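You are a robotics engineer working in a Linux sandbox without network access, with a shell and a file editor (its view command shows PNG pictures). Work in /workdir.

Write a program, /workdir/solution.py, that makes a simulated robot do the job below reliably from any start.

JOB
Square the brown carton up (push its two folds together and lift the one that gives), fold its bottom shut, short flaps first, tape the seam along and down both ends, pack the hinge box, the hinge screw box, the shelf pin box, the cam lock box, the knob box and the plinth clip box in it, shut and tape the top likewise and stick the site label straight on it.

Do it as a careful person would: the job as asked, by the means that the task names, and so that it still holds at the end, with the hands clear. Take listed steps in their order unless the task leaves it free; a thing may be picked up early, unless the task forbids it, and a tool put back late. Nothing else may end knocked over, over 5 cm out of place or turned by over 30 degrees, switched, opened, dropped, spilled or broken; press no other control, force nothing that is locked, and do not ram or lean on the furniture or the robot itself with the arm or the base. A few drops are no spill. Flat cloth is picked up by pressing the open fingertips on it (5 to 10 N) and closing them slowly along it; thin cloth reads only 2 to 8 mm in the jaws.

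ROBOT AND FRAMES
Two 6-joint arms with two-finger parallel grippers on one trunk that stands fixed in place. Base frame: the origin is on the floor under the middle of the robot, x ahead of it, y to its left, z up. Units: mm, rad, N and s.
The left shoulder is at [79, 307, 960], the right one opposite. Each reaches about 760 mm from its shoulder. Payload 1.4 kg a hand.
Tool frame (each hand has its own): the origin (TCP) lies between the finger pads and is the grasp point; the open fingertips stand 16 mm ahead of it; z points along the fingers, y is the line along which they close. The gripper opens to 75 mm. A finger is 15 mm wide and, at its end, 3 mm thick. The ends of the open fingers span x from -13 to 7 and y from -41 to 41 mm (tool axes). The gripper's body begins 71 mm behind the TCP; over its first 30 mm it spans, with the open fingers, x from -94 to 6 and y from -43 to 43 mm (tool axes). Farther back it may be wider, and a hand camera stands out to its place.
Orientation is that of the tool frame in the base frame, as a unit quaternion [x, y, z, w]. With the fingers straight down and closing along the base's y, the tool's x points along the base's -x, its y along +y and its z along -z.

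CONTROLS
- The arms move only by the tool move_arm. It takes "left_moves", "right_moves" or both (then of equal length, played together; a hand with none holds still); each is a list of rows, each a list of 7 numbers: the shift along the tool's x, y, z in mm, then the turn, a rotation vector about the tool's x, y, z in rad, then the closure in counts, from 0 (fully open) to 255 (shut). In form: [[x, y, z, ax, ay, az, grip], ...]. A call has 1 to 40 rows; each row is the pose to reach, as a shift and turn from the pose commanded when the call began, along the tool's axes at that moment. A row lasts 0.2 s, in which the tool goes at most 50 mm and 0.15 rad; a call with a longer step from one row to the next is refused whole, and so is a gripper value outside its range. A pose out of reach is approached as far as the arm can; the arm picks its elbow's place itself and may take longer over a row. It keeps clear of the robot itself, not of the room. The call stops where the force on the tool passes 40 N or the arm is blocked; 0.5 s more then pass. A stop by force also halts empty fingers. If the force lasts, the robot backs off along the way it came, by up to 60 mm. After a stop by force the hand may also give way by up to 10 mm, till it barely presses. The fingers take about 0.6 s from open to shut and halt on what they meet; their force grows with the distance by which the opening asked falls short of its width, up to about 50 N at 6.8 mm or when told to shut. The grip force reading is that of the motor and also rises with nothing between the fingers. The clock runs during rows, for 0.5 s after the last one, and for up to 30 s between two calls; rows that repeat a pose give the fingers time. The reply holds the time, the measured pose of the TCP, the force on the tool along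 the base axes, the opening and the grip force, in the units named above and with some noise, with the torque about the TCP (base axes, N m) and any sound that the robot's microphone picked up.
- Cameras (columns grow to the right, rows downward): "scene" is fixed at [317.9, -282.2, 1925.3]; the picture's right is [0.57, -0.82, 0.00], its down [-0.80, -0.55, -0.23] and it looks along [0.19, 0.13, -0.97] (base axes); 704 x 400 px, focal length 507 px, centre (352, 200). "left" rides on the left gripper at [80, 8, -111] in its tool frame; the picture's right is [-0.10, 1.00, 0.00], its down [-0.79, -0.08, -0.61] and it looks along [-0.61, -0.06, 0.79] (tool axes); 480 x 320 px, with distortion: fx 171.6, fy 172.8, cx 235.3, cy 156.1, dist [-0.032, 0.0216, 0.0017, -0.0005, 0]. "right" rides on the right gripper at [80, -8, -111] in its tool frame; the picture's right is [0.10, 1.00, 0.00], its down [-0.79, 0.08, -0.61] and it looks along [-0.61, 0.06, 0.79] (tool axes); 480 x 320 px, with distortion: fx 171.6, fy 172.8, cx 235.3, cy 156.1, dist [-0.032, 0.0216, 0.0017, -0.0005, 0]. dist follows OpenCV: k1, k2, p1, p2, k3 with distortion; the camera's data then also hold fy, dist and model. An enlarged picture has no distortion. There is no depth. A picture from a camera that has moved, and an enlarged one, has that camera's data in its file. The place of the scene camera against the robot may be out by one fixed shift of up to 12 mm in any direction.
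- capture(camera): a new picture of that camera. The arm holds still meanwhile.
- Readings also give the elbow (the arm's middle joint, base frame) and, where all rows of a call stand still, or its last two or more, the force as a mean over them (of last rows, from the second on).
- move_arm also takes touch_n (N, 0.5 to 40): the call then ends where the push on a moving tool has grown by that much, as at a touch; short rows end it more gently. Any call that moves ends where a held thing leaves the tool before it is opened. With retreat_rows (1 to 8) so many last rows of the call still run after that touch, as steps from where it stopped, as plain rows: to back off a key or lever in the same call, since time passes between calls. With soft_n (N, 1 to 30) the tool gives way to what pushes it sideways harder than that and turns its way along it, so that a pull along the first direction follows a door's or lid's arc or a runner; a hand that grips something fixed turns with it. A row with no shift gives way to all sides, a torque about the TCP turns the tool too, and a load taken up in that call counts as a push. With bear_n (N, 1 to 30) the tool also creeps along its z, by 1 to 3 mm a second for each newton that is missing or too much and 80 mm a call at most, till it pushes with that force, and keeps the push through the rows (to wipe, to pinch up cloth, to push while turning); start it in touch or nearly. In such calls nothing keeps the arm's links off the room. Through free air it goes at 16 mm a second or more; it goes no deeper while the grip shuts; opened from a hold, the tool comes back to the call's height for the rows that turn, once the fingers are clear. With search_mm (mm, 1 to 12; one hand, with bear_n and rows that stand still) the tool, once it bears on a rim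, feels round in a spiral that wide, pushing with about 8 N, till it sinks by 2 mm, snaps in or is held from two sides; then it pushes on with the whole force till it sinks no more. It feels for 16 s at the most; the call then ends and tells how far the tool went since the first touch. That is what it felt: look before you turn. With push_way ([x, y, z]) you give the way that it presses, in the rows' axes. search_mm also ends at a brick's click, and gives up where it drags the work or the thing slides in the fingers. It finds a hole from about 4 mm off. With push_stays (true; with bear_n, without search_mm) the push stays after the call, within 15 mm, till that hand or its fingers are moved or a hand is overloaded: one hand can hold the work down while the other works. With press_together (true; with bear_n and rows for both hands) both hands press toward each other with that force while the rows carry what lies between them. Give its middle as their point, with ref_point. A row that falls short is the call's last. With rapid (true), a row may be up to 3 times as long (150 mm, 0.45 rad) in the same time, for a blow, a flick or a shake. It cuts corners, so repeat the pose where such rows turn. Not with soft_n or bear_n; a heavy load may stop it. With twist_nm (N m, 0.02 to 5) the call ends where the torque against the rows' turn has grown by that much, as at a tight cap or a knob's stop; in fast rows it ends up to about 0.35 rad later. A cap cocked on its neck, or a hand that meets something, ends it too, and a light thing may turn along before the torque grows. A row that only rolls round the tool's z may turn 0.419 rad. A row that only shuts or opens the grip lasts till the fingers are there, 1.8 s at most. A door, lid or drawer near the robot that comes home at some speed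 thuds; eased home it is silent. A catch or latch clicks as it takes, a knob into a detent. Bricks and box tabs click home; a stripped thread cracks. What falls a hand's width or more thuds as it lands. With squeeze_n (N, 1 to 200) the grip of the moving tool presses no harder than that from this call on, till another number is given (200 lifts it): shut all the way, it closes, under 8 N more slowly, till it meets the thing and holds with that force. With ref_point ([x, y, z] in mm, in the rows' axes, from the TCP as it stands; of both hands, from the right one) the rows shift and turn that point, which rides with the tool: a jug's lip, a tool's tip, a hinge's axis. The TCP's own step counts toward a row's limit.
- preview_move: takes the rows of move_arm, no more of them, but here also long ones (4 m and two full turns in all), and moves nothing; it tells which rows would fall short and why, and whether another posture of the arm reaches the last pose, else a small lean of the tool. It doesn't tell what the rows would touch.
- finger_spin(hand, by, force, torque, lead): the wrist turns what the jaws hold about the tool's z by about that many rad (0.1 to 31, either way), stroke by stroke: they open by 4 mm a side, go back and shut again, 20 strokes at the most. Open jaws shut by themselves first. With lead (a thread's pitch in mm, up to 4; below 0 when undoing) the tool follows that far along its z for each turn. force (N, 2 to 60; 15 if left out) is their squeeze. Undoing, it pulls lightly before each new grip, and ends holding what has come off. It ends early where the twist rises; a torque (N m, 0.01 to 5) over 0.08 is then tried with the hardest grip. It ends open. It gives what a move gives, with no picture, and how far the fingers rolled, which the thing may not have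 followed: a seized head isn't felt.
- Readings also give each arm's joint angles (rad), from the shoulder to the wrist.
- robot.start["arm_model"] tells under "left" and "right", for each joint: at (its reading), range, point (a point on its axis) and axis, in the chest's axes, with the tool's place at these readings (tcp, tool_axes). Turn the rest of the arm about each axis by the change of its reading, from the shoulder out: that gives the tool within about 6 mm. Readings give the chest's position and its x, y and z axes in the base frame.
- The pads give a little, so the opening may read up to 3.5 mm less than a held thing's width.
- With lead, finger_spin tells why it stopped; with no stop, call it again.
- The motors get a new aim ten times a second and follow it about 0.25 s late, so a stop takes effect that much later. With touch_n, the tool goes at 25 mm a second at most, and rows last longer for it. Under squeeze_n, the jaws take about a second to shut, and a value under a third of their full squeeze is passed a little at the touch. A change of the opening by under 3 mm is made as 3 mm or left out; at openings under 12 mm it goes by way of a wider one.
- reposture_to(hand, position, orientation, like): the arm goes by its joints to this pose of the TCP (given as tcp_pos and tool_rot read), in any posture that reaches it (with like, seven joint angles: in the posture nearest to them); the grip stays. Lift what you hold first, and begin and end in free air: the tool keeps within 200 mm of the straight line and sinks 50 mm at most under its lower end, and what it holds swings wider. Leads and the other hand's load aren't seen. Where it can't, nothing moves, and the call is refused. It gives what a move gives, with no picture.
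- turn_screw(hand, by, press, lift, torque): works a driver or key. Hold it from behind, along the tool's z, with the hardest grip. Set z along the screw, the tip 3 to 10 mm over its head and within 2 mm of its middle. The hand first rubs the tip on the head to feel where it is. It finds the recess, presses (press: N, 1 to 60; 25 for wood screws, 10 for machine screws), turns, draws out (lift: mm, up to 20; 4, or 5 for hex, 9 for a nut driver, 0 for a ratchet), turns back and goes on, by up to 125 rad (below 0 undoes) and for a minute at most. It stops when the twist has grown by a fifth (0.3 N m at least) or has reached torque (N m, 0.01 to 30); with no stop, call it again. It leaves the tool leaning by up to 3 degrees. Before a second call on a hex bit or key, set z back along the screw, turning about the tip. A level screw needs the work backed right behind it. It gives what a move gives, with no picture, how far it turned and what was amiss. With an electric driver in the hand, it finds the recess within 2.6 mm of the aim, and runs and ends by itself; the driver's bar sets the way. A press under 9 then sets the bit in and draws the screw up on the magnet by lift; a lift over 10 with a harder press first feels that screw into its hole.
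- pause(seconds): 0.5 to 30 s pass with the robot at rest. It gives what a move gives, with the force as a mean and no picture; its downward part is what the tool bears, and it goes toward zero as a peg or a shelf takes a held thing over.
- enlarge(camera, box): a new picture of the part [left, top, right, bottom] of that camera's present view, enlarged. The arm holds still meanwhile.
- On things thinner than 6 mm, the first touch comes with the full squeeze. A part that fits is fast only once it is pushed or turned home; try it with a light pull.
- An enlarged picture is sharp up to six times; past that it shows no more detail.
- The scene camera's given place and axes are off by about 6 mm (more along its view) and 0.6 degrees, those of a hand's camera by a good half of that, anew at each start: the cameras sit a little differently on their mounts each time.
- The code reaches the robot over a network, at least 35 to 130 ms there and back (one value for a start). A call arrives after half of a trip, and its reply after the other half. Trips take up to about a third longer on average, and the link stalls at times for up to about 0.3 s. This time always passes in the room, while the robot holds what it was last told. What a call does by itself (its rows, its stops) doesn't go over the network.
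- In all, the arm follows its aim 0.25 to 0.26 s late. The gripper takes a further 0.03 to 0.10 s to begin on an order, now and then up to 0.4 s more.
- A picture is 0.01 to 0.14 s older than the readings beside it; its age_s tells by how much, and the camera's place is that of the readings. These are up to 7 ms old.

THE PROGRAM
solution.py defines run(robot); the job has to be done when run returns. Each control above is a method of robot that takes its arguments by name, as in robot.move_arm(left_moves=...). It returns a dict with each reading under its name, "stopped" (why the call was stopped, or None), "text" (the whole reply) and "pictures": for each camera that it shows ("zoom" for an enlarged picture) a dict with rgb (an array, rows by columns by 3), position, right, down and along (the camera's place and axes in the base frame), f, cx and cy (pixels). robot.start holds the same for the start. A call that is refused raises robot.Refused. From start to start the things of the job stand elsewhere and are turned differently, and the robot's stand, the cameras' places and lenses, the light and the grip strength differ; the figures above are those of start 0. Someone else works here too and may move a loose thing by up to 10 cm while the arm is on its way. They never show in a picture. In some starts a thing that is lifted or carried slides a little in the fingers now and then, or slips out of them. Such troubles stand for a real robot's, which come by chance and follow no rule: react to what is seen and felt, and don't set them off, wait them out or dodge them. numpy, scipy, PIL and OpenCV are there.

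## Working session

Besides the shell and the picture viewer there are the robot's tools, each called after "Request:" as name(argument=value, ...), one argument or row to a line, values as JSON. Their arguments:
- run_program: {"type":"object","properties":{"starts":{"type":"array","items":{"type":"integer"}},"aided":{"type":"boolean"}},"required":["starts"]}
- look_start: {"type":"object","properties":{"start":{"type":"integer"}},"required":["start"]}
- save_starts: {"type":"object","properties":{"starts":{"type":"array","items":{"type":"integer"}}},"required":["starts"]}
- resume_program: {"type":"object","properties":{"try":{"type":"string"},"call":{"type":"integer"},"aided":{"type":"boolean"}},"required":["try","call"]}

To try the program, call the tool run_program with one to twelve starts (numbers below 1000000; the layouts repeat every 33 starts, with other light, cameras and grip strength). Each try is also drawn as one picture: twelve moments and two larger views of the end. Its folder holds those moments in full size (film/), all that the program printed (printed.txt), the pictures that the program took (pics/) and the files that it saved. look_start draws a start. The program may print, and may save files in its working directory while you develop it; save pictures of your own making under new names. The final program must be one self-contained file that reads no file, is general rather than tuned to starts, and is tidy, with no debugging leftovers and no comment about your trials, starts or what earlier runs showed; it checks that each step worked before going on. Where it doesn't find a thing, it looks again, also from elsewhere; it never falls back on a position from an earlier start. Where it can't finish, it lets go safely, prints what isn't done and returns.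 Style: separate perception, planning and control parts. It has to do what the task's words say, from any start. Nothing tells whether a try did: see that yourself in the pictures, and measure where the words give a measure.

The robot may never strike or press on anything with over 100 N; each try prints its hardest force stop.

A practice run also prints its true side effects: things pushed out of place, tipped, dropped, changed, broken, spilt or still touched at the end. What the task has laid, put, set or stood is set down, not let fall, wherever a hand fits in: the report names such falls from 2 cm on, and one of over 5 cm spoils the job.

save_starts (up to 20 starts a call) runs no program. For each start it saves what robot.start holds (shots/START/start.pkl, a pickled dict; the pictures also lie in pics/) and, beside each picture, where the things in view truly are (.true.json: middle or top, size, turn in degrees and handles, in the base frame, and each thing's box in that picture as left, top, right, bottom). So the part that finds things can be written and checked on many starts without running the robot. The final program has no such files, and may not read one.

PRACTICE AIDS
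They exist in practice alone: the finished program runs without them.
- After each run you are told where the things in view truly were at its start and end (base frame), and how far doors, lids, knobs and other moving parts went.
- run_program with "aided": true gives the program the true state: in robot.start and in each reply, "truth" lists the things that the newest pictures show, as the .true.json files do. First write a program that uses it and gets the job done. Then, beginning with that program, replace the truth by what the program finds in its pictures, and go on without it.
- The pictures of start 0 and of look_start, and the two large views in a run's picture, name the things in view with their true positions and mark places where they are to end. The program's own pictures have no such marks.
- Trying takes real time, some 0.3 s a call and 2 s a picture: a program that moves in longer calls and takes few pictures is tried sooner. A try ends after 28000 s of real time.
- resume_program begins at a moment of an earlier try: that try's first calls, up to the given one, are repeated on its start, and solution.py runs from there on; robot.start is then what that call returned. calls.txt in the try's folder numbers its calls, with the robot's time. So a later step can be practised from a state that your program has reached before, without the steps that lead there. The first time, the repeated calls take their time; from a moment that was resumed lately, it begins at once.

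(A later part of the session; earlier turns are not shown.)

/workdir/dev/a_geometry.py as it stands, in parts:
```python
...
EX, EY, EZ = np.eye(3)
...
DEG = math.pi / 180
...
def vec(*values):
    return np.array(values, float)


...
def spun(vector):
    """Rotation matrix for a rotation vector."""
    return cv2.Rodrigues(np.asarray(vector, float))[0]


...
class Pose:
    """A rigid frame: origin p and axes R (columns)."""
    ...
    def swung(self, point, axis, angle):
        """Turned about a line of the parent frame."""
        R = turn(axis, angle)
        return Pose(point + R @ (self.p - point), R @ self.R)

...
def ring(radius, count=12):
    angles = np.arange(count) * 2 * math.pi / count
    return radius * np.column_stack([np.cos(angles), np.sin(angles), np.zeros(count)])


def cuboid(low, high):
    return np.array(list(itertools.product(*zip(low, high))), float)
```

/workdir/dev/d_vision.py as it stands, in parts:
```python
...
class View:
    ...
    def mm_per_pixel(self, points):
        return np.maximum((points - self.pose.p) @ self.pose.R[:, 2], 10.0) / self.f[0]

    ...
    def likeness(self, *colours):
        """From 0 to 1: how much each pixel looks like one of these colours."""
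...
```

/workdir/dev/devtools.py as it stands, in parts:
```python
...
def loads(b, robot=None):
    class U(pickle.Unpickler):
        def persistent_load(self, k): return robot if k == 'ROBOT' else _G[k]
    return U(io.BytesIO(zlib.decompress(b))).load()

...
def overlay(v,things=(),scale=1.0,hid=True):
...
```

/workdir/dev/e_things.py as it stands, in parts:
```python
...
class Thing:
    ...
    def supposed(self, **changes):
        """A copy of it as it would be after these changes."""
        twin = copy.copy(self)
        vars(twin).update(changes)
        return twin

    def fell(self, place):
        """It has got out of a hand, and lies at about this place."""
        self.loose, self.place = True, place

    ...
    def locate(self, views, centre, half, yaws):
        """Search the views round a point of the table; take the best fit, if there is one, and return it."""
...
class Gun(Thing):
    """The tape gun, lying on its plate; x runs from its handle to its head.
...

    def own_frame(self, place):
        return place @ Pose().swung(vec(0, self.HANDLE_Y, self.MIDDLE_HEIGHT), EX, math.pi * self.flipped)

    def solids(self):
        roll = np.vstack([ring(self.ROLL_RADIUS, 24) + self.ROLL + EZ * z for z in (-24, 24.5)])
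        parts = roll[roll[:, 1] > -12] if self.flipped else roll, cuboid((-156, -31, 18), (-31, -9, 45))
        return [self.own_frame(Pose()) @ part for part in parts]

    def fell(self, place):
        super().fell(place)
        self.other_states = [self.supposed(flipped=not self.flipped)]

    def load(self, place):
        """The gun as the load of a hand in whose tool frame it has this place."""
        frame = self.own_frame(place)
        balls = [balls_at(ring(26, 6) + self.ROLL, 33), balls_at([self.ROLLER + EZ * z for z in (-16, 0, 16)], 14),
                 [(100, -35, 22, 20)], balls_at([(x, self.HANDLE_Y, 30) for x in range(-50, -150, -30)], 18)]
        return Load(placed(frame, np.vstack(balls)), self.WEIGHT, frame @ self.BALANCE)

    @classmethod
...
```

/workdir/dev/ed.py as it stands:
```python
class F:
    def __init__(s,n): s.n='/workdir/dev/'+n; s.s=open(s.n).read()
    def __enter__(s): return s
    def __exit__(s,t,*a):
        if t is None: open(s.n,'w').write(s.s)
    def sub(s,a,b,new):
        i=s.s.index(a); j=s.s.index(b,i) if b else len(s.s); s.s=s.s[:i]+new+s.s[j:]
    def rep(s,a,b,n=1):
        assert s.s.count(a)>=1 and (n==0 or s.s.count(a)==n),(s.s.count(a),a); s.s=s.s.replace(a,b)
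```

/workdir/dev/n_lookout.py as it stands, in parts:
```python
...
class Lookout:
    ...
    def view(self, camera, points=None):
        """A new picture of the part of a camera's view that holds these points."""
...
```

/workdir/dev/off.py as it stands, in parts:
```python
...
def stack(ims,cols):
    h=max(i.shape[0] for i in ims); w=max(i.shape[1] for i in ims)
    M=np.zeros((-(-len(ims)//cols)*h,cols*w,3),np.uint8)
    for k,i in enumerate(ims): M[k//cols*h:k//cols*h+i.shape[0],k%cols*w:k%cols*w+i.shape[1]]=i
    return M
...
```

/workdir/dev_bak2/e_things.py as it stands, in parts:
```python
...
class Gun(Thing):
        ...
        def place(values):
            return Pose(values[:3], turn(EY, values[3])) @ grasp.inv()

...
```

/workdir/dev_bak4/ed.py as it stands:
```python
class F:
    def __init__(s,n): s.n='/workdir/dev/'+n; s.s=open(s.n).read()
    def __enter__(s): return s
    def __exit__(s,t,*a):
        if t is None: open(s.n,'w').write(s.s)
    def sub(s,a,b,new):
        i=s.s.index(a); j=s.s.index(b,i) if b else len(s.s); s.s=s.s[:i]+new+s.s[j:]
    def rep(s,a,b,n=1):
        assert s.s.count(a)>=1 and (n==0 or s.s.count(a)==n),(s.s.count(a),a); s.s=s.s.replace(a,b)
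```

```bash
cd /workdir/dev; cat /tmp/t.py; cat off.py; cat devtools.py; sed -n '/^def fit_shape/,$p' d_vision.py; sed -n '/^class Grasp/,/^class GunCarry/p' g_moves.py; sed -n '/^def facing/,/^def /p' a_geometry.py b_arm.py c_space.py
```

```text
exec(open('/workdir/dev/off.py').read())
V=[]
for f in ('0215','0220','0224'):
    t,W=loads(open(f'/workdir/runs/093_start43/saw_{f}.pkl','rb').read()); V+=[v for v in W if v.camera=='right']
t,W=loads(open(f'/workdir/runs/093_start43/saw_0212.pkl','rb').read()); V+=W[:2]
g=t.supposed(flipped=True); P=g.own_frame(Pose.flat(464,-630,741,163*DEG)); S=Gun().solids()
PL=np.array([(x,y,z) for x,y in ((-62,-2),(-62,-52),(140,-72),(140,-45),(50,0)) for z in (-6,6)],float)
def pose(v): return P@Pose(v[:3],spun(v[3:]))
v0=np.zeros(6)
for it in range(2):
    sights=[]
    for v in V:
        w=copy.copy(v); w.hidden=v.hidden.copy(); fill_hull(w.hidden,w.project(pose(v0)@PL)); sights.append((w,g.evidence(w)))
    fit=fit_shape(sights,lambda v:[pose(v)@s for s in S],v0,(20,20,10,.2,.2,.2),spacing=4); v0=fit.values; print(v0[:3],v0[3:]/DEG,fit.agreement)
Q=pose(v0)
cv2.imwrite('/tmp/m.png',stack([rect(v,Q.stepped((0,0,2)),(-170,170),(-100,80),0.6) for v in (V[0],V[1],V[3],V[2])],2))
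# offline helpers
import glob,json,pickle,os,sys,time
for _p in sorted(glob.glob('/workdir/dev/[a-z]_*.py')): exec(compile(open(_p).read(),_p,'exec'))
np.set_printoptions(precision=1, suppress=True, linewidth=170)
def I(v): return ','.join(str(int(round(x))) for x in v)
def load(path):
    j=json.load(open(path[:-4]+'.json')); j['rgb']=cv2.imread(path)[...,::-1]
    return View(j)
def rect(v,frame,ur,vr,res,grid=10):
    """picture of the frame's xy plane: x to the right, y down"""
    us=np.arange(ur[0],ur[1],res);vs=np.arange(vr[0],vr[1],res)
    U,V=np.meshgrid(us,vs); px=v.project(frame@np.stack([U,V,U*0],-1)).astype('f4')
    im=cv2.remap(v.rgb[...,::-1].copy(),px[...,0],px[...,1],cv2.INTER_CUBIC)
    if grid:
      for u in range(int(math.ceil(ur[0]/grid))*grid,int(ur[1]),grid):
        for w in range(int(math.ceil(vr[0]/grid))*grid,int(vr[1]),grid):
            c=(int(round((u-ur[0])/res)),int(round((w-vr[0])/res)))
            big=u%(5*grid)==0 and w%(5*grid)==0
            cv2.circle(im,c,2 if big else 1,(0,0,255) if big else (255,80,0),-1)
            if big: cv2.putText(im,f'{u},{w}',(c[0]+2,c[1]-3),0,0.35,(0,200,0),1)
    return im
def stack(ims,cols):
    h=max(i.shape[0] for i in ims); w=max(i.shape[1] for i in ims)
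    M=np.zeros((-(-len(ims)//cols)*h,cols*w,3),np.uint8)
    for k,i in enumerate(ims): M[k//cols*h:k//cols*h+i.shape[0],k%cols*w:k%cols*w+i.shape[1]]=i
    return M
def truth(s):
    T={}
    for c in ('left','right','scene'): T.update({t['name']:t for t in json.load(open(f'/workdir/shots/{s}/pics/000_{c}.true.json'))['things']})
    return T
def flat_truth(s):
    T=truth(s)
    if 'brown carton' in T: t=T['brown carton']; return Pose.flat(*t['centre'][:2],740,(t['yaw']+90)*DEG)
    for n,off in (('back wall',170),('left wall',-35)):
        if 'brown carton '+n in T:
            t=T['brown carton '+n]; a=t['axis']; return Pose.flat(*t['centre'][:2],740,math.atan2(-a[1],-a[0])).stepped((0,off,0))
    t=T['brown carton inside']; return Pose.flat(*t['top'][:2],740,(t['yaw']+90)*DEG).stepped((45,0,0))
exec(compile(open('/workdir/dev/devtools.py').read(),'devtools','exec'))
if 'Job' not in globals():
    class Job: pass
def views(s,run='051'): return loads(open(f'/workdir/runs/{run}_start{s}/views.pkl','rb').read())
def survey_views(run):
    """the survey's views of a run, rebuilt from its pictures with the calibration that it ended with"""
    n,job=loads(open(f'{run}/cp_01.pkl','rb').read()); eyes,rig=job.eyes,job.rig
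    files=[f for f in sorted(glob.glob(f'{run}/pics/*_zoom.png'),key=lambda f:int(os.path.basename(f).split('_')[0]))][1:20]
    class R:
        def enlarge(s,**k): return {'pictures':{'zoom':s.pic}}
    rig.robot=R(); out=[]
    for k,f in enumerate(files):
        cam='scene' if k<3 else 'left' if k<11 else 'right'
        pic=json.load(open(f[:-4]+'.json')); pic['rgb']=cv2.imread(f)[...,::-1]; rig.robot.pic=pic
        for s,h in rig.hands.items():
            h.read=View(pic).told@eyes.seats[s].inv() if s==cam else h.arm.chain(vec(*eyes.ASIDE[s])*DEG)[1]
        out.append(eyes.view(cam))
    return job,out


# ---------------- development aids (not part of the final program) ----------------
import traceback, pickle, json, time, sys, io, zlib
np.set_printoptions(precision=1, suppress=True, linewidth=170)
_LOG = ['']; DRY = False; STRICT = False; _G = globals()
def log(*a):
    _LOG.append(' '.join(f'{x:.2f}' if isinstance(x, float) else str(x) for x in a))
    with open('log.txt', 'w') as f: f.write('\n'.join(_LOG) + '\n')
def I(v): return ','.join(str(int(round(x))) for x in v)

class Spy:
    def __init__(self, robot, n0=0):
        self._r = robot; self.n = n0; self.Refused = robot.Refused; self.start = robot.start
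        self.truth = {t['name']: t for t in robot.start.get('truth', [])}; self.fresh = list(self.truth); self.clock = 0
    def __getattr__(self, name):
        f = getattr(self._r, name)
        def call(**k):
            r = f(**k); self.n += 1
            self.clock = r.get('clock', self.clock)
            if r.get('truth'):
                self.truth.update({t['name']: t for t in r['truth']}); self.fresh = [t['name'] for t in r['truth']]
            extra = [l for l in r['text'].split('\n') if not l.startswith(('clock', 'left_', 'right_', 'chest', 'taken', 'left joints', 'right joints', 'stops so far'))]
            if extra and name not in ('enlarge',): log('   !!', self.n, ' | '.join(extra).replace('; the commanded pose is now the measured one','').replace(', approached as far as the arm can',''))
            if r.get('stopped') and STRICT: raise RuntimeError(r['stopped'])
            return r
        return call

class _P(pickle.Pickler):
    def persistent_id(self, o):
        if isinstance(o, type) and _G.get(o.__name__) is o and o.__name__ != 'Rotation': return o.__name__
        if isinstance(o, Spy): return 'ROBOT'
def dumps(o):
    b = io.BytesIO(); _P(b).dump(o); return zlib.compress(b.getvalue(), 3)
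def loads(b, robot=None):
    class U(pickle.Unpickler):
        def persistent_load(self, k): return robot if k == 'ROBOT' else _G[k]
    return U(io.BytesIO(zlib.decompress(b))).load()

def checkpoint(job, name):
    job.rig.note(job.rig.robot.pause(seconds=0.5))
    for v in job.eyes.wide.values(): v.rgb = None
    with open(f'cp_{name}.pkl', 'wb') as f: f.write(dumps((job.rig.robot.n, job)))
    log('== checkpoint', name, 'call', job.rig.robot.n, f't{job.rig.robot.clock:.0f}')

def begin(robot):
    spy = Spy(robot)
    if not RESUME: job = Job(spy)
    else:
        spy.n, job = min((loads(b, spy) for b in RESUME), key=lambda c: sum(math.dist(h.read.p, robot.start[s + '_tcp_pos']) for s, h in c[1].rig.hands.items())); job.equip(); job.planner.rated = {}; [vars(h).setdefault('thing', None) for h in job.rig.hands.values()]; job.world.boxes.sort(key=lambda b: [k[0] for k in Box.KINDS].index(b.name))
    _G['JOB'] = job
    return job

def st(tag, sides=SIDES):
    rig = JOB.rig
    log(f'[{rig.robot.n}] {tag}', *[f'| {s[0]} tip {I(h.at @ TIP)} lag {I(h.at.p - h.aim.p)} push {I(h.push())} g{h.gap:.1f}' for s, h in rig.hands.items() if s in sides])

def zoom(centre, radius, camera='scene'):
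    v = JOB.eyes.whole(camera); c = np.array(centre, float)
    return JOB.eyes.view(camera, [c + v.pose.R[:, 1] * radius, c - v.pose.R[:, 1] * radius])

def carton_truth():
    r = JOB.rig.robot; T = r.truth; out = []
    for n in sorted(r.fresh):
        t = T[n]
        if n == 'brown carton': out.append(f"carton {I(t['centre'])} yaw {t['yaw']} tilt {t['tilt']}")
        elif 'carton' in n and 'now' in t and (abs(t['now']) > 1.5): out.append(''.join(w[0] for w in n.split()[2:]) + f" {t['now']:.0f}")
    if out: log('    truth:', ', '.join(out))

def why(P, m, *touched, balls=None):
    arm = P.arms[m.side]; w = P.world; worst = (9, '')
    groups = {'table': w.blocks()[:1], 'stand': list(w.STAND), **{t.name[:6]: t.blocks() for t in w.things() if t.name not in [x.name for x in touched]}}
    for k, s in enumerate(m.outline()):
        r = arm.room(s.pose); q = arm.joints(s.pose)
        worst = min(worst, (r / 12 / DEG, f'step{k} joints {None if q is None else I(q / DEG)}'))
        if q is None: continue
        worst = min(worst, (arm.room(arm.aim(s, m.load())) / 6 / DEG, f'step{k} aim'))
        B = arm_balls(arm, q, np.vstack([hand_balls(s.opening), m.load().balls])); want = wanted_gaps(B)
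        for n, b in groups.items():
            g = Obstacles(b).gaps(B); i = np.argmin(g / want); worst = min(worst, (g[i] / want[i], f'step{k} ball{i} {n} {g[i]:.0f}mm'))
        if balls is not None:
            g = Obstacles(w.STAND[:1], balls).gaps(B); i = np.argmin(g / want); worst = min(worst, (g[i] / want[i] + 1e-6, f'step{k} ball{i} balls {g[i]:.0f}mm'))
    return worst[1]
def dm(m): return type(m).__name__ + '(' + ' '.join(f'{getattr(m, k, None)}' for k in m.choices) + f') {m.ease:.2f}'

PEEK = True; SAVE = True
def peek(centre=None, radius=230):
    if PEEK and not DRY and JOB.world.carton.place:
        c = JOB.world.carton; v = zoom(c.place.p + (0, 0, 100) if centre is None else centre, radius); carton_truth()
        cv2.imwrite(f'peek_{JOB.rig.robot.n:04d}.jpg', v.rgb[..., ::-1])
def overlay(v,things=(),scale=1.0,hid=True):
    im=v.rgb[...,::-1].copy()
    if hid: im[v.hidden>0.5]=(im[v.hidden>0.5]*0.7+np.array([70,0,70])).clip(0,255)
    for t in things:
        if t.place:
            for s in t.solids():
                p=v.project(t.place@s)
                if np.abs(p).max()<5000: cv2.polylines(im,[cv2.convexHull((p*8).round().astype(np.int32))],True,(0,255,0),1,cv2.LINE_AA,3)
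    return cv2.resize(im,None,fx=scale,fy=scale,interpolation=cv2.INTER_AREA)
def seen(t, was, views, last, fits):
    extra = f' spread {t.spread / DEG:.0f} flaps {I(t.flaps / DEG)}' if isinstance(t, Carton) else ''
    text = f'  saw {t.name} by {"".join(v.camera[0] for v in views)} {last} ' + (f'at {I(t.place.p[:2])}/{t.place.yaw / DEG:.0f} moved {I(t.place.p[:2] - was.p[:2])}/{(t.place.yaw - was.yaw) / DEG:.1f}{extra}' if fits else 'FAILED')
    if 'JOB' not in _G: return print(text)
    n = JOB.rig.robot.n; log(f'[{n}]' + text)
    if SAVE:
        cv2.imwrite(f'saw_{n:04d}.jpg', np.hstack([overlay(v, [t], 320 / v.size[1]) for v in views]))
        slim = [copy.copy(v) for v in views]
        for v in slim: vars(v).pop('tone', None)
        open(f'saw_{n:04d}.pkl', 'wb').write(dumps((t.supposed(place=was), slim)))
FIRST = None; LAST = 99
def dev_step(job, k, step):
    if k < (getattr(job, 'at_step', 0) if FIRST is None else FIRST) or k > LAST + 1: return False
    if k > getattr(job, 'at_step', 0): job.at_step = k; checkpoint(job, f'{k:02d}'); _LOG[-1] += ' -> ' + step.__name__
    return k <= LAST
def fit_shape(sights, solids_of, values, leeway, reaches=(10, 5, 3), spacing=8.0):
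    """Adjust a shape's values till its outline lies on the evidence in each (view, evidence) pair.

    The fit tells the share of the visible outline that agrees, and how well each value is known.
    """
    start = values = np.array(values, float)
    leeway = np.array(leeway, float)
    for reach in reaches:
        solids = solids_of(values)
        marks = [Marks(view, evidence, solids, reach, spacing) for view, evidence in sights]

        def misses(trial):
            corners = np.vstack(solids_of(trial))
            return np.concatenate([mark.misses(corners) for mark in marks])

        missed = misses(values)
        slopes = np.column_stack([misses(values + nudge) - missed for nudge in np.diag(leeway) / 100]) * 100
        step, knowledge = robust_step(slopes, missed, (values - start) / leeway, max(1.0, reach / 4))
        values = values + step * leeway
    agreeing = np.sum(np.abs(misses(values)) < 2.5) / max(sum(len(mark.strong) for mark in marks), 12)
    return Fit(values, agreeing, np.sqrt(np.diag(np.linalg.inv(knowledge))) * leeway)


def robust_step(slopes, misses, strays, tolerance):
    """The step that removes the misses, outliers aside, and keeps the values near their prior."""
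    step = np.zeros(len(strays))
    for widening in (4, 2, 1, 1):
        weights = 0.25 / (1 + ((misses + slopes @ step) / (tolerance * widening)) ** 2)
        knowledge = slopes.T @ (slopes * weights[:, None]) + np.eye(len(step))
        step = -np.linalg.solve(knowledge, slopes.T @ (weights * misses) + strays)
    return step, knowledge
class Grasp(Manoeuvre):
    """Takes a thing from its place, which is the frame, or sets it down there."""

    rise = 70.0

    def grasp(self):
        """The tool's pose in the frame of the thing's place."""
        raise NotImplementedError

    def at(self, up, opening):
        return Step((self.frame @ self.grasp()).moved(EZ * up), opening)

    def outline(self):
        return [self.at(up, self.opening) for up in (self.rise, 0)]


class GunCarry(Grasp):
def facing(point, heading, pitch, roll=0.0, lean=0.0, part=(0, 0, 0)):
    """The pose that brings a part of a hand to a point; the angles are in degrees.

    At pitch 90 the fingers point down, at roll 0 the camera is underneath, and the lean is a last
    turn about the x axis.
    """
    level = Pose.aimed(point, EX, -EZ).R @ turn(EZ, roll * DEG)
    axes = turn(EX, lean * DEG) @ turn(EZ, heading * DEG) @ turn(EY, pitch * DEG) @ level
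    return Pose(point, axes).stepped(np.negative(part))


def ring(radius, count=12):
```

```bash
cd /workdir/dev; export OMP_NUM_THREADS=1; python3 - <<'E'
exec(open('/workdir/dev/ed.py').read())
with F('e_things.py') as f:
    f.sub('''    def own_frame(self, place):''','''    def fell(self, place):
        super().fell(place)''','''    def own_frame(self, place):
        if not self.flipped:
            return place
        tilt = Pose((0, 0, 1.6), spun(vec(4.1, 4.7, 0) * DEG))
        return place @ tilt.swung(vec(0, self.HANDLE_Y, self.MIDDLE_HEIGHT), EX, math.pi)

    def solids(self):
        roll = np.vstack([ring(self.ROLL_RADIUS, 24) + self.ROLL + EZ * z for z in (-24, 24.5)])
        return [self.own_frame(Pose()) @ part for part in (roll, cuboid((-156, -31, 18), (-31, -9, 45)))]

    def evidence(self, view):
        """Its colours; when it lies flipped, also the gap that the plate leaves in the roll."""
        if not self.flipped:
            return super().evidence(view)
        size = 2 * round(35 / view.mm_per_pixel(self.place.p)) + 1
        roll = cv2.morphologyEx(cv2.blur(view.likeness("amber"), (3, 3)), cv2.MORPH_CLOSE, np.ones((size, size)))
        return np.maximum(super().evidence(view), roll)

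''')
E
sed -n '/^class Gun/,/def load/p' e_things.py
cat > /tmp/t2.py <<'E'
exec(open('/workdir/dev/off.py').read())
import sys
ims=[]
for f in sys.argv[1:]:
    t,V=loads(open(f'/workdir/runs/{f}.pkl','rb').read())
    print(f)
    for fl in (False,True):
        g=t.supposed(flipped=fl); g.locate(V,g.place.p,(g.strays,)*2,g.place.yaw+g.turns)
    for v in V[:2]:
        ims+=[overlay(v,[g],260/v.size[1]),cv2.resize(np.dstack([(g.evidence(v)*255).astype('u1')]*3),None,fx=260/v.size[1],fy=260/v.size[1])]
cv2.imwrite('/tmp/m.png',stack(ims,4))
E
ls ../runs/093_start43/saw*.pkl ../runs/092_start43/saw*.pkl | tr '\n' ' '; grep -E "DROP|tape gun" ../runs/092_start43/log.txt ../runs/093_start43/log.txt | cut -c1-170; grep -E "tape gun" ../runs/085_start18/log.txt | tail -6
```

```text
class Gun(Thing):
    """The tape gun, lying on its plate; x runs from its handle to its head.

    After a fall it may lie flipped about its handle, with the plate hiding a part of the roll.
    """

    MIDDLE_HEIGHT, HANDLE_Y = 30.0, -20.0
    ROLL, ROLL_RADIUS, ROLLER = vec(31.5, 5, 30), 53.0, vec(136, -55.5, 30)
    WEIGHT, BALANCE, SQUEEZE = 4.6, vec(10, 0, 30), 200.0
    width = 22.0
    colours = ("scarlet", "amber")
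    spacing, grid = 6.0, 4.0
    strays, turns = 280, np.arange(-180, 180, 9) * DEG
    flipped = False

    def __init__(self):
        super().__init__("tape gun")

    def own_frame(self, place):
        if not self.flipped:
            return place
        tilt = Pose((0, 0, 1.6), spun(vec(4.1, 4.7, 0) * DEG))
        return place @ tilt.swung(vec(0, self.HANDLE_Y, self.MIDDLE_HEIGHT), EX, math.pi)

    def solids(self):
        roll = np.vstack([ring(self.ROLL_RADIUS, 24) + self.ROLL + EZ * z for z in (-24, 24.5)])
        return [self.own_frame(Pose()) @ part for part in (roll, cuboid((-156, -31, 18), (-31, -9, 45)))]

    def evidence(self, view):
        """Its colours; when it lies flipped, also the gap that the plate leaves in the roll."""
        if not self.flipped:
            return super().evidence(view)
        size = 2 * round(35 / view.mm_per_pixel(self.place.p)) + 1
        roll = cv2.morphologyEx(cv2.blur(view.likeness("amber"), (3, 3)), cv2.MORPH_CLOSE, np.ones((size, size)))
        return np.maximum(super().evidence(view), roll)

    def fell(self, place):
        super().fell(place)
        self.other_states = [self.supposed(flipped=not self.flipped)]

    def load(self, place):
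../runs/092_start43/saw_0171.pkl ../runs/092_start43/saw_0178.pkl ../runs/092_start43/saw_0186.pkl ../runs/092_start43/saw_0197.pkl ../runs/092_start43/saw_0212.pkl ../runs/092_start43/saw_0214.pkl ../runs/092_start43/saw_0218.pkl ../runs/092_start43/saw_0222.pkl ../runs/093_start43/saw_0171.pkl ../runs/093_start43/saw_0178.pkl ../runs/093_start43/saw_0186.pkl ../runs/093_start43/saw_0197.pkl ../runs/093_start43/saw_0212.pkl ../runs/093_start43/saw_0215.pkl ../runs/093_start43/saw_0220.pkl ../runs/093_start43/saw_0224.pkl ../runs/092_start43/log.txt:[197]  saw tape gun by srl [0.41, 0.86] at 411,-613/35 moved 0,-1/-0.0
../runs/092_start43/log.txt:DROP False 0.77 548,-505,306 -50 94
../runs/092_start43/log.txt:[212]  saw tape gun by sl [-0.14, 0.0, np.float64(30.0)] at 574,-490/-50 moved 0,0/0.0
../runs/092_start43/log.txt:[214]  saw tape gun by sl [0.06, 0.19, np.float64(26.9)] at 587,-756/110 moved 13,-265/159.4
../runs/092_start43/log.txt:[218]  saw tape gun by srl [0.07, 0.16, np.float64(5.3)] at 455,-794/176 moved -118,-304/225.6
../runs/092_start43/log.txt:[222]  saw tape gun by srl [0.2, 0.09, np.float64(7.6)] at 571,-780/-93 moved -3,-290/-42.8
../runs/092_start43/log.txt:GAVE UP the tape gun is not to be seen
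../runs/093_start43/log.txt:[197]  saw tape gun by srl [0.42, 0.83] at 411,-612/35 moved 0,0/0.1
../runs/093_start43/log.txt:DROP True 0.52 450,-548,222 69 29
../runs/093_start43/log.txt:[212]  saw tape gun by srl [0.1, 0.17, np.float64(3.3)] at 456,-609/92 moved -3,-47/22.8
../runs/093_start43/log.txt:[215]  saw tape gun by srl [0.14, 0.23] at 478,-592/144 moved 18,-30/74.8
../runs/093_start43/log.txt:[220]  saw tape gun by srl [0.11, 0.24] at 474,-593/137 moved 14,-30/67.7
../runs/093_start43/log.txt:[224]  saw tape gun by srl [0.11, 0.13, np.float64(7.8)] at 500,-502/-162 moved 40,61/-231.3
../runs/093_start43/log.txt:GAVE UP the tape gun is not to be seen
[433]  saw tape gun by srl [-0.2, 0.0, np.float64(30.0)] at 467,-648/17 moved 0,0/0.0
[436]  saw tape gun by srl [0.04, 0.0, np.float64(30.0)] at 467,-648/17 moved 0,0/0.0
[440]  saw tape gun by srl [0.04, 0.0, np.float64(30.0)] at 467,-648/17 moved 0,0/0.0
[444]  saw tape gun by srl [0.05, 0.0, np.float64(30.0)] at 467,-648/17 moved 0,0/0.0
TROUBLE 444 the tape gun is not to be seen
GAVE UP 448 the tape gun is not to be seen
```

```bash
cd /workdir/dev; export OMP_NUM_THREADS=1; time python3 /tmp/t2.py 093_start43/saw_0215 093_start43/saw_0220 093_start43/saw_0197 092_start43/saw_0222 085_start18/saw_0381
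```

```text
093_start43/saw_0215
  saw tape gun by srl [0.14, 0.23] at 478,-592/144 moved 18,-30/74.8
  saw tape gun by srl [0.2, 0.56] at 468,-630/162 moved 8,-67/92.9
093_start43/saw_0220
  saw tape gun by srl [0.11, 0.24] at 474,-593/137 moved 14,-30/67.7
  saw tape gun by srl [0.24, 0.57] at 465,-627/162 moved 5,-65/92.7
093_start43/saw_0197
  saw tape gun by srl [0.42, 0.83] at 411,-612/35 moved 0,0/0.1
  saw tape gun by srl [0.37, 0.54] at 480,-619/-160 moved 69,-7/-195.3
092_start43/saw_0222
  saw tape gun by srl [0.2, 0.09, np.float64(7.6)] at 571,-780/-93 moved -3,-290/-42.8
  saw tape gun by srl [0.24, 0.33, np.float64(5.8)] at 580,-782/-35 moved 7,-291/15.0
085_start18/saw_0381
  saw tape gun by srl [0.25, 0.16, np.float64(3.6)] at 449,-848/-36 moved -17,-199/-52.2
  saw tape gun by srl [0.28, 0.31, np.float64(4.8)] at 457,-810/-18 moved -10,-162/-34.8
real	0m5.669s
user	0m5.534s
sys	0m0.126s
```

View /tmp/m.png

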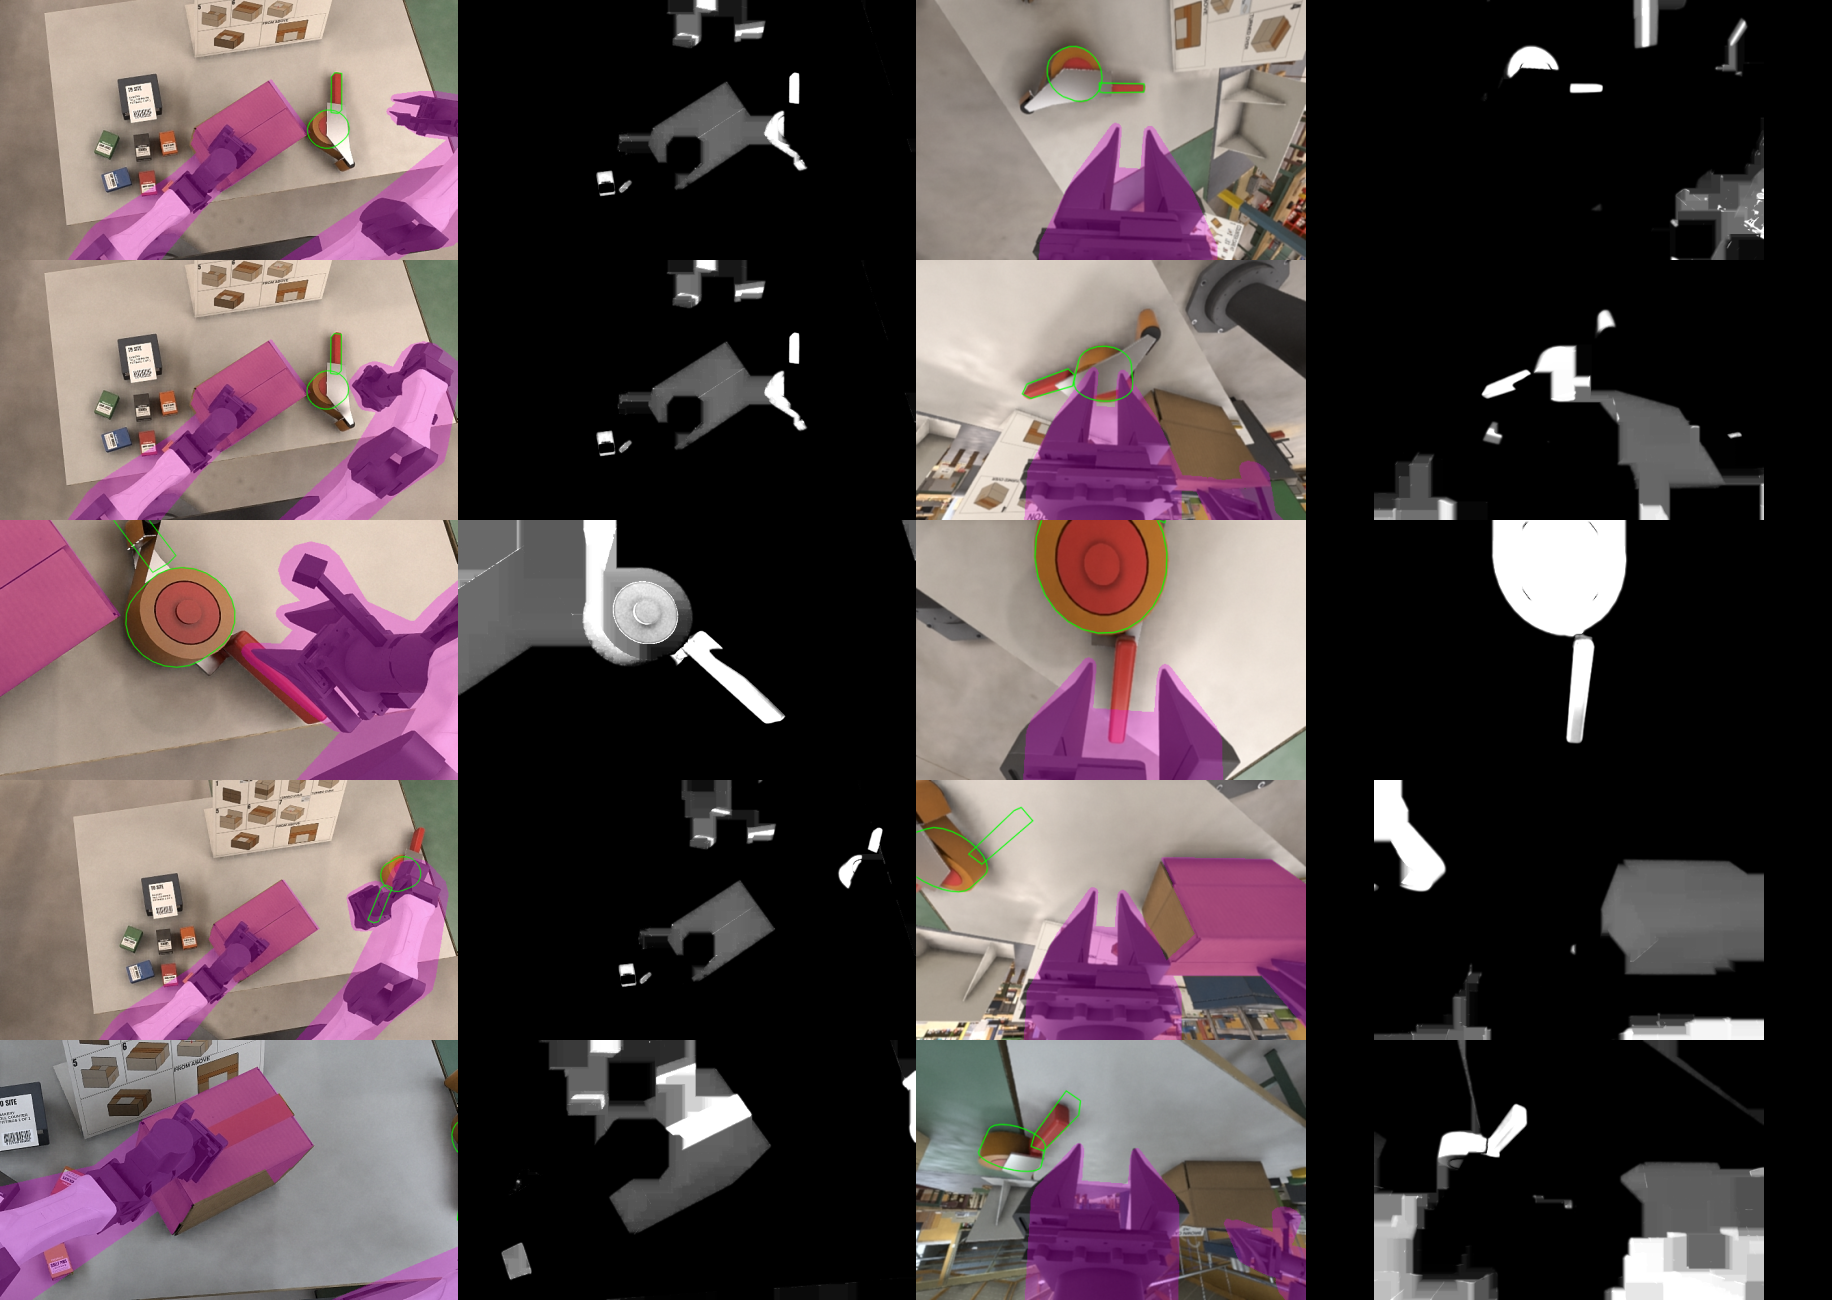

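```bash
cd /workdir/dev; export OMP_NUM_THREADS=1; cat > /tmp/t3.py <<'E'
exec(open('/workdir/dev/off.py').read())
del Gun.evidence
def mk(kind):
    def solids(self):
        roll = np.vstack([ring(self.ROLL_RADIUS, 24) + self.ROLL + EZ * z for z in (-24, 24.5)])
        parts=[roll if kind!='clip' else roll[roll[:,1]>12], cuboid((-156, -31, 18), (-31 if kind=='long' else -62, -9, 45))]
        if kind=='roller': parts.append(np.vstack([ring(13, 8) + self.ROLLER + EZ * z for z in (-24, 24.5)]))
        return [self.own_frame(Pose()) @ p for p in parts]
    return solids
for f in '093_start43/saw_0215 093_start43/saw_0220 093_start43/saw_0224 092_start43/saw_0218 092_start43/saw_0222 085_start18/saw_0381'.split():
    t,V=loads(open(f'/workdir/runs/{f}.pkl','rb').read())
    print(f)
    for kind in ('long','full','clip','roller'):
        Gun.solids=mk(kind); print(kind,end='')
        g=t.supposed(flipped=True); g.locate(V,g.place.p,(350,)*2,g.place.yaw+g.turns)
E
python3 /tmp/t3.py; grep -h "tape gun" ../runs/092_start43/*.txt | tail -2 | cut -c1-200; ls ../runs/092_start43
```

```text
093_start43/saw_0215
long  saw tape gun by srl [0.17, 0.56] at 468,-630/162 moved 8,-67/92.8
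full  saw tape gun by srl [0.19, 0.58] at 468,-630/162 moved 9,-67/92.8
clip  saw tape gun by srl [0.49, 0.8] at 468,-629/162 moved 8,-67/92.7
roller  saw tape gun by srl [0.15, 0.48] at 468,-630/162 moved 9,-67/92.8
093_start43/saw_0220
long  saw tape gun by srl [0.13, 0.59] at 466,-627/162 moved 6,-65/92.6
full  saw tape gun by srl [0.15, 0.54] at 466,-628/162 moved 6,-65/92.7
clip  saw tape gun by srl [0.35, 0.62] at 467,-629/163 moved 7,-67/93.3
roller  saw tape gun by srl [0.15, 0.44] at 466,-628/162 moved 7,-65/92.8
093_start43/saw_0224
long  saw tape gun by srl [0.12, 0.55] at 466,-627/162 moved 6,-65/92.7
full  saw tape gun by srl [0.14, 0.51] at 466,-628/162 moved 6,-65/92.7
clip  saw tape gun by srl [0.32, 0.63] at 467,-629/163 moved 7,-66/93.2
roller  saw tape gun by srl [0.14, 0.42] at 466,-628/162 moved 6,-65/92.7
092_start43/saw_0218
long  saw tape gun by srl [0.09, 0.37] at 547,-798/10 moved -27,-308/60.2
full  saw tape gun by srl [0.1, 0.12, np.float64(9.7)] at 601,-776/-67 moved 28,-286/-17.4
clip  saw tape gun by srl [0.33, 0.28, np.float64(1.5)] at 697,-844/-37 moved 123,-353/13.2
roller  saw tape gun by srl [0.09, 0.21, np.float64(1.6)] at 545,-799/12 moved -29,-309/61.4
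092_start43/saw_0222
long  saw tape gun by srl [0.25, 0.53] at 544,-800/10 moved -30,-310/60.0
full  saw tape gun by srl [0.26, 0.27, np.float64(5.0)] at 640,-853/-145 moved 66,-363/-95.3
clip  saw tape gun by srl [0.29, 0.17, np.float64(3.4)] at 645,-733/-56 moved 71,-243/-6.2
roller  saw tape gun by srl [0.28, 0.31] at 543,-800/10 moved -31,-310/60.0
085_start18/saw_0381
long  saw tape gun by srl [0.27, 0.37, np.float64(2.6)] at 469,-814/-18 moved 2,-166/-35.1
full  saw tape gun by srl [0.25, 0.33, np.float64(2.6)] at 465,-813/-18 moved -2,-164/-34.9
clip  saw tape gun by srl [0.4, 0.61] at 487,-821/-19 moved 21,-172/-35.5
roller  saw tape gun by srl [0.23, 0.19, np.float64(2.3)] at 399,-885/156 moved -68,-236/139.4
[222]  saw tape gun by srl [0.2, 0.09, np.float64(7.6)] at 571,-780/-93 moved -3,-290/-42.8
GAVE UP the tape gun is not to be seen
calls.txt
drop_0.jpg
drop_9.jpg
film
film.png
log.txt
peek_0181.jpg
peek_0193.jpg
pics
printed.txt
saw_0171.jpg
saw_0171.pkl
saw_0178.jpg
saw_0178.pkl
saw_0186.jpg
saw_0186.pkl
saw_0197.jpg
saw_0197.pkl
saw_0212.jpg
saw_0212.pkl
saw_0214.jpg
saw_0214.pkl
saw_0218.jpg
saw_0218.pkl
saw_0222.jpg
saw_0222.pkl
solution.py
```

```bash
cd /workdir/dev; export OMP_NUM_THREADS=1; grep -n "SQUEEZE\b" [a-z]_*.py | cut -c1-150; sed -n '/^class Stroke/,/^class LayDown/p' g_moves.py; grep -n "Load *=\|^class Load" -A3 a_geometry.py b_arm.py c_space.py | head -20; sed -n '/^def choose/,/^def /p;/^def ease/,/^def /p' c_space.py
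```

```text
e_things.py:94:    WEIGHT, SQUEEZE = 1.0, 16.0
e_things.py:311:    WEIGHT, BALANCE, SQUEEZE = 4.6, vec(10, 0, 30), 200.0
e_things.py:377:    PINCH, FREE_LENGTH, SQUEEZE = vec(-39, 0, 75), 94.0, 25.0
p_skills.py:65:        self.rig.move(15, settle=4, squeeze_n=thing.SQUEEZE, **{hand.side: grasp.at(0, SHUT)})
class Stroke(Manoeuvre):
    """The gun's roller goes up the right wall, along the seam and down the left wall."""

    WALL_PUSH, TOP_PUSH = 5.3, 7.0
    # Rows of the roller's y and z, and the slope at which the handle rises ahead of it.
    RISING = ((-132, -45, 82), (-132, -45, 82), (-132, -33, 82), (-132, -20, 82), (-132, -8, 82))
    FIRST_CORNER = ((-136, 0, 82), (-134, 22, 80), (-110, 22, 76))
    FIRST_HALF = ((-110, 12, 76), (-108, 12, 76), (-85, 12, 74), (-55, 12, 72), (-22, 12, 71))
    SECOND_HALF = ((-22, 12, 71), (4, 12, 70), (30, 12, 63), (58, 12, 54), (82, 12, 46), (100, 12, 42), (112, 12, 42))
    LAST_CORNER = ((119, 22, 42), (146, 17, 42), (146, -12, 42))
    SINKING = ((133, -12, 42), (133, -14, 42), (133, -25, 42), (133, -35, 41), (133, -44, 40))
    CUTTING = ((145, -50, 58), (158, -60, 58))
    LEAVING = ((160, -30, 50), (160, 50, 50), (0, 70, 70))

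    def load(self):
        return Gun().load(self.grasp.inv())

    def at(self, y, z, slope, force=NO_FORCE, trim=NO_FORCE):
        gun = Pose.aimed(trim + (0, y, z), -EX, (0, -cos(slope), -sin(slope))).stepped(-Gun.ROLLER)
        return self.step(gun @ self.grasp, SHUT, force, self.grasp.inv() @ Gun.ROLLER)

    def roller(self, tool):
        return self.frame.inv() @ tool @ self.grasp.inv() @ Gun.ROLLER

    def outline(self):
        rows = self.FIRST_CORNER[1], *self.SECOND_HALF[1::2], self.LAST_CORNER[1], self.CUTTING[-1]
        return [self.at(-170, -45, 82), self.at(*self.RISING[0], EY * self.WALL_PUSH),
                self.at(*self.SINKING[-1], -EY * self.WALL_PUSH), *(self.at(*row) for row in rows)]


class LayDown(Manoeuvre):
b_arm.py:7:Load = collections.namedtuple("Load", "balls weight balance", defaults=(np.zeros((0, 4)), 0.0, TIP))
b_arm.py-8-
b_arm.py-9-
b_arm.py-10-class Arm:
def ease(arm, steps, obstacles, load=Load()):
    """How comfortable these steps are: 1 with good room at the joints and round the arm, 0 with none."""
    score = 1.0
    for step in steps:
        score = min(score, arm.room(step.pose) / (12 * DEG))
        if score < 0:
            return score - 1
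    for step in steps:
        balls = arm_balls(arm, arm.joints(step.pose), np.vstack([hand_balls(step.opening), load.balls]))
        room = (obstacles.gaps(balls) / wanted_gaps(balls)).min()
        score = min(score, room, arm.room(arm.aim(step, load)) / (6 * DEG))
        if score < -1:
            return -1.0
    return score


def choose(options, ease_of, cost):
def choose(options, ease_of, cost):
    """The option that is easiest, less its cost; and its ease."""
    best, best_value, best_ease = None, -math.inf, -math.inf
    for option in sorted(options, key=cost):
        if 1 - cost(option) <= best_value:
            break
        found = ease_of(option)
        if found - cost(option) > best_value:
            best, best_value, best_ease = option, found - cost(option), found
    return best, best_ease
```

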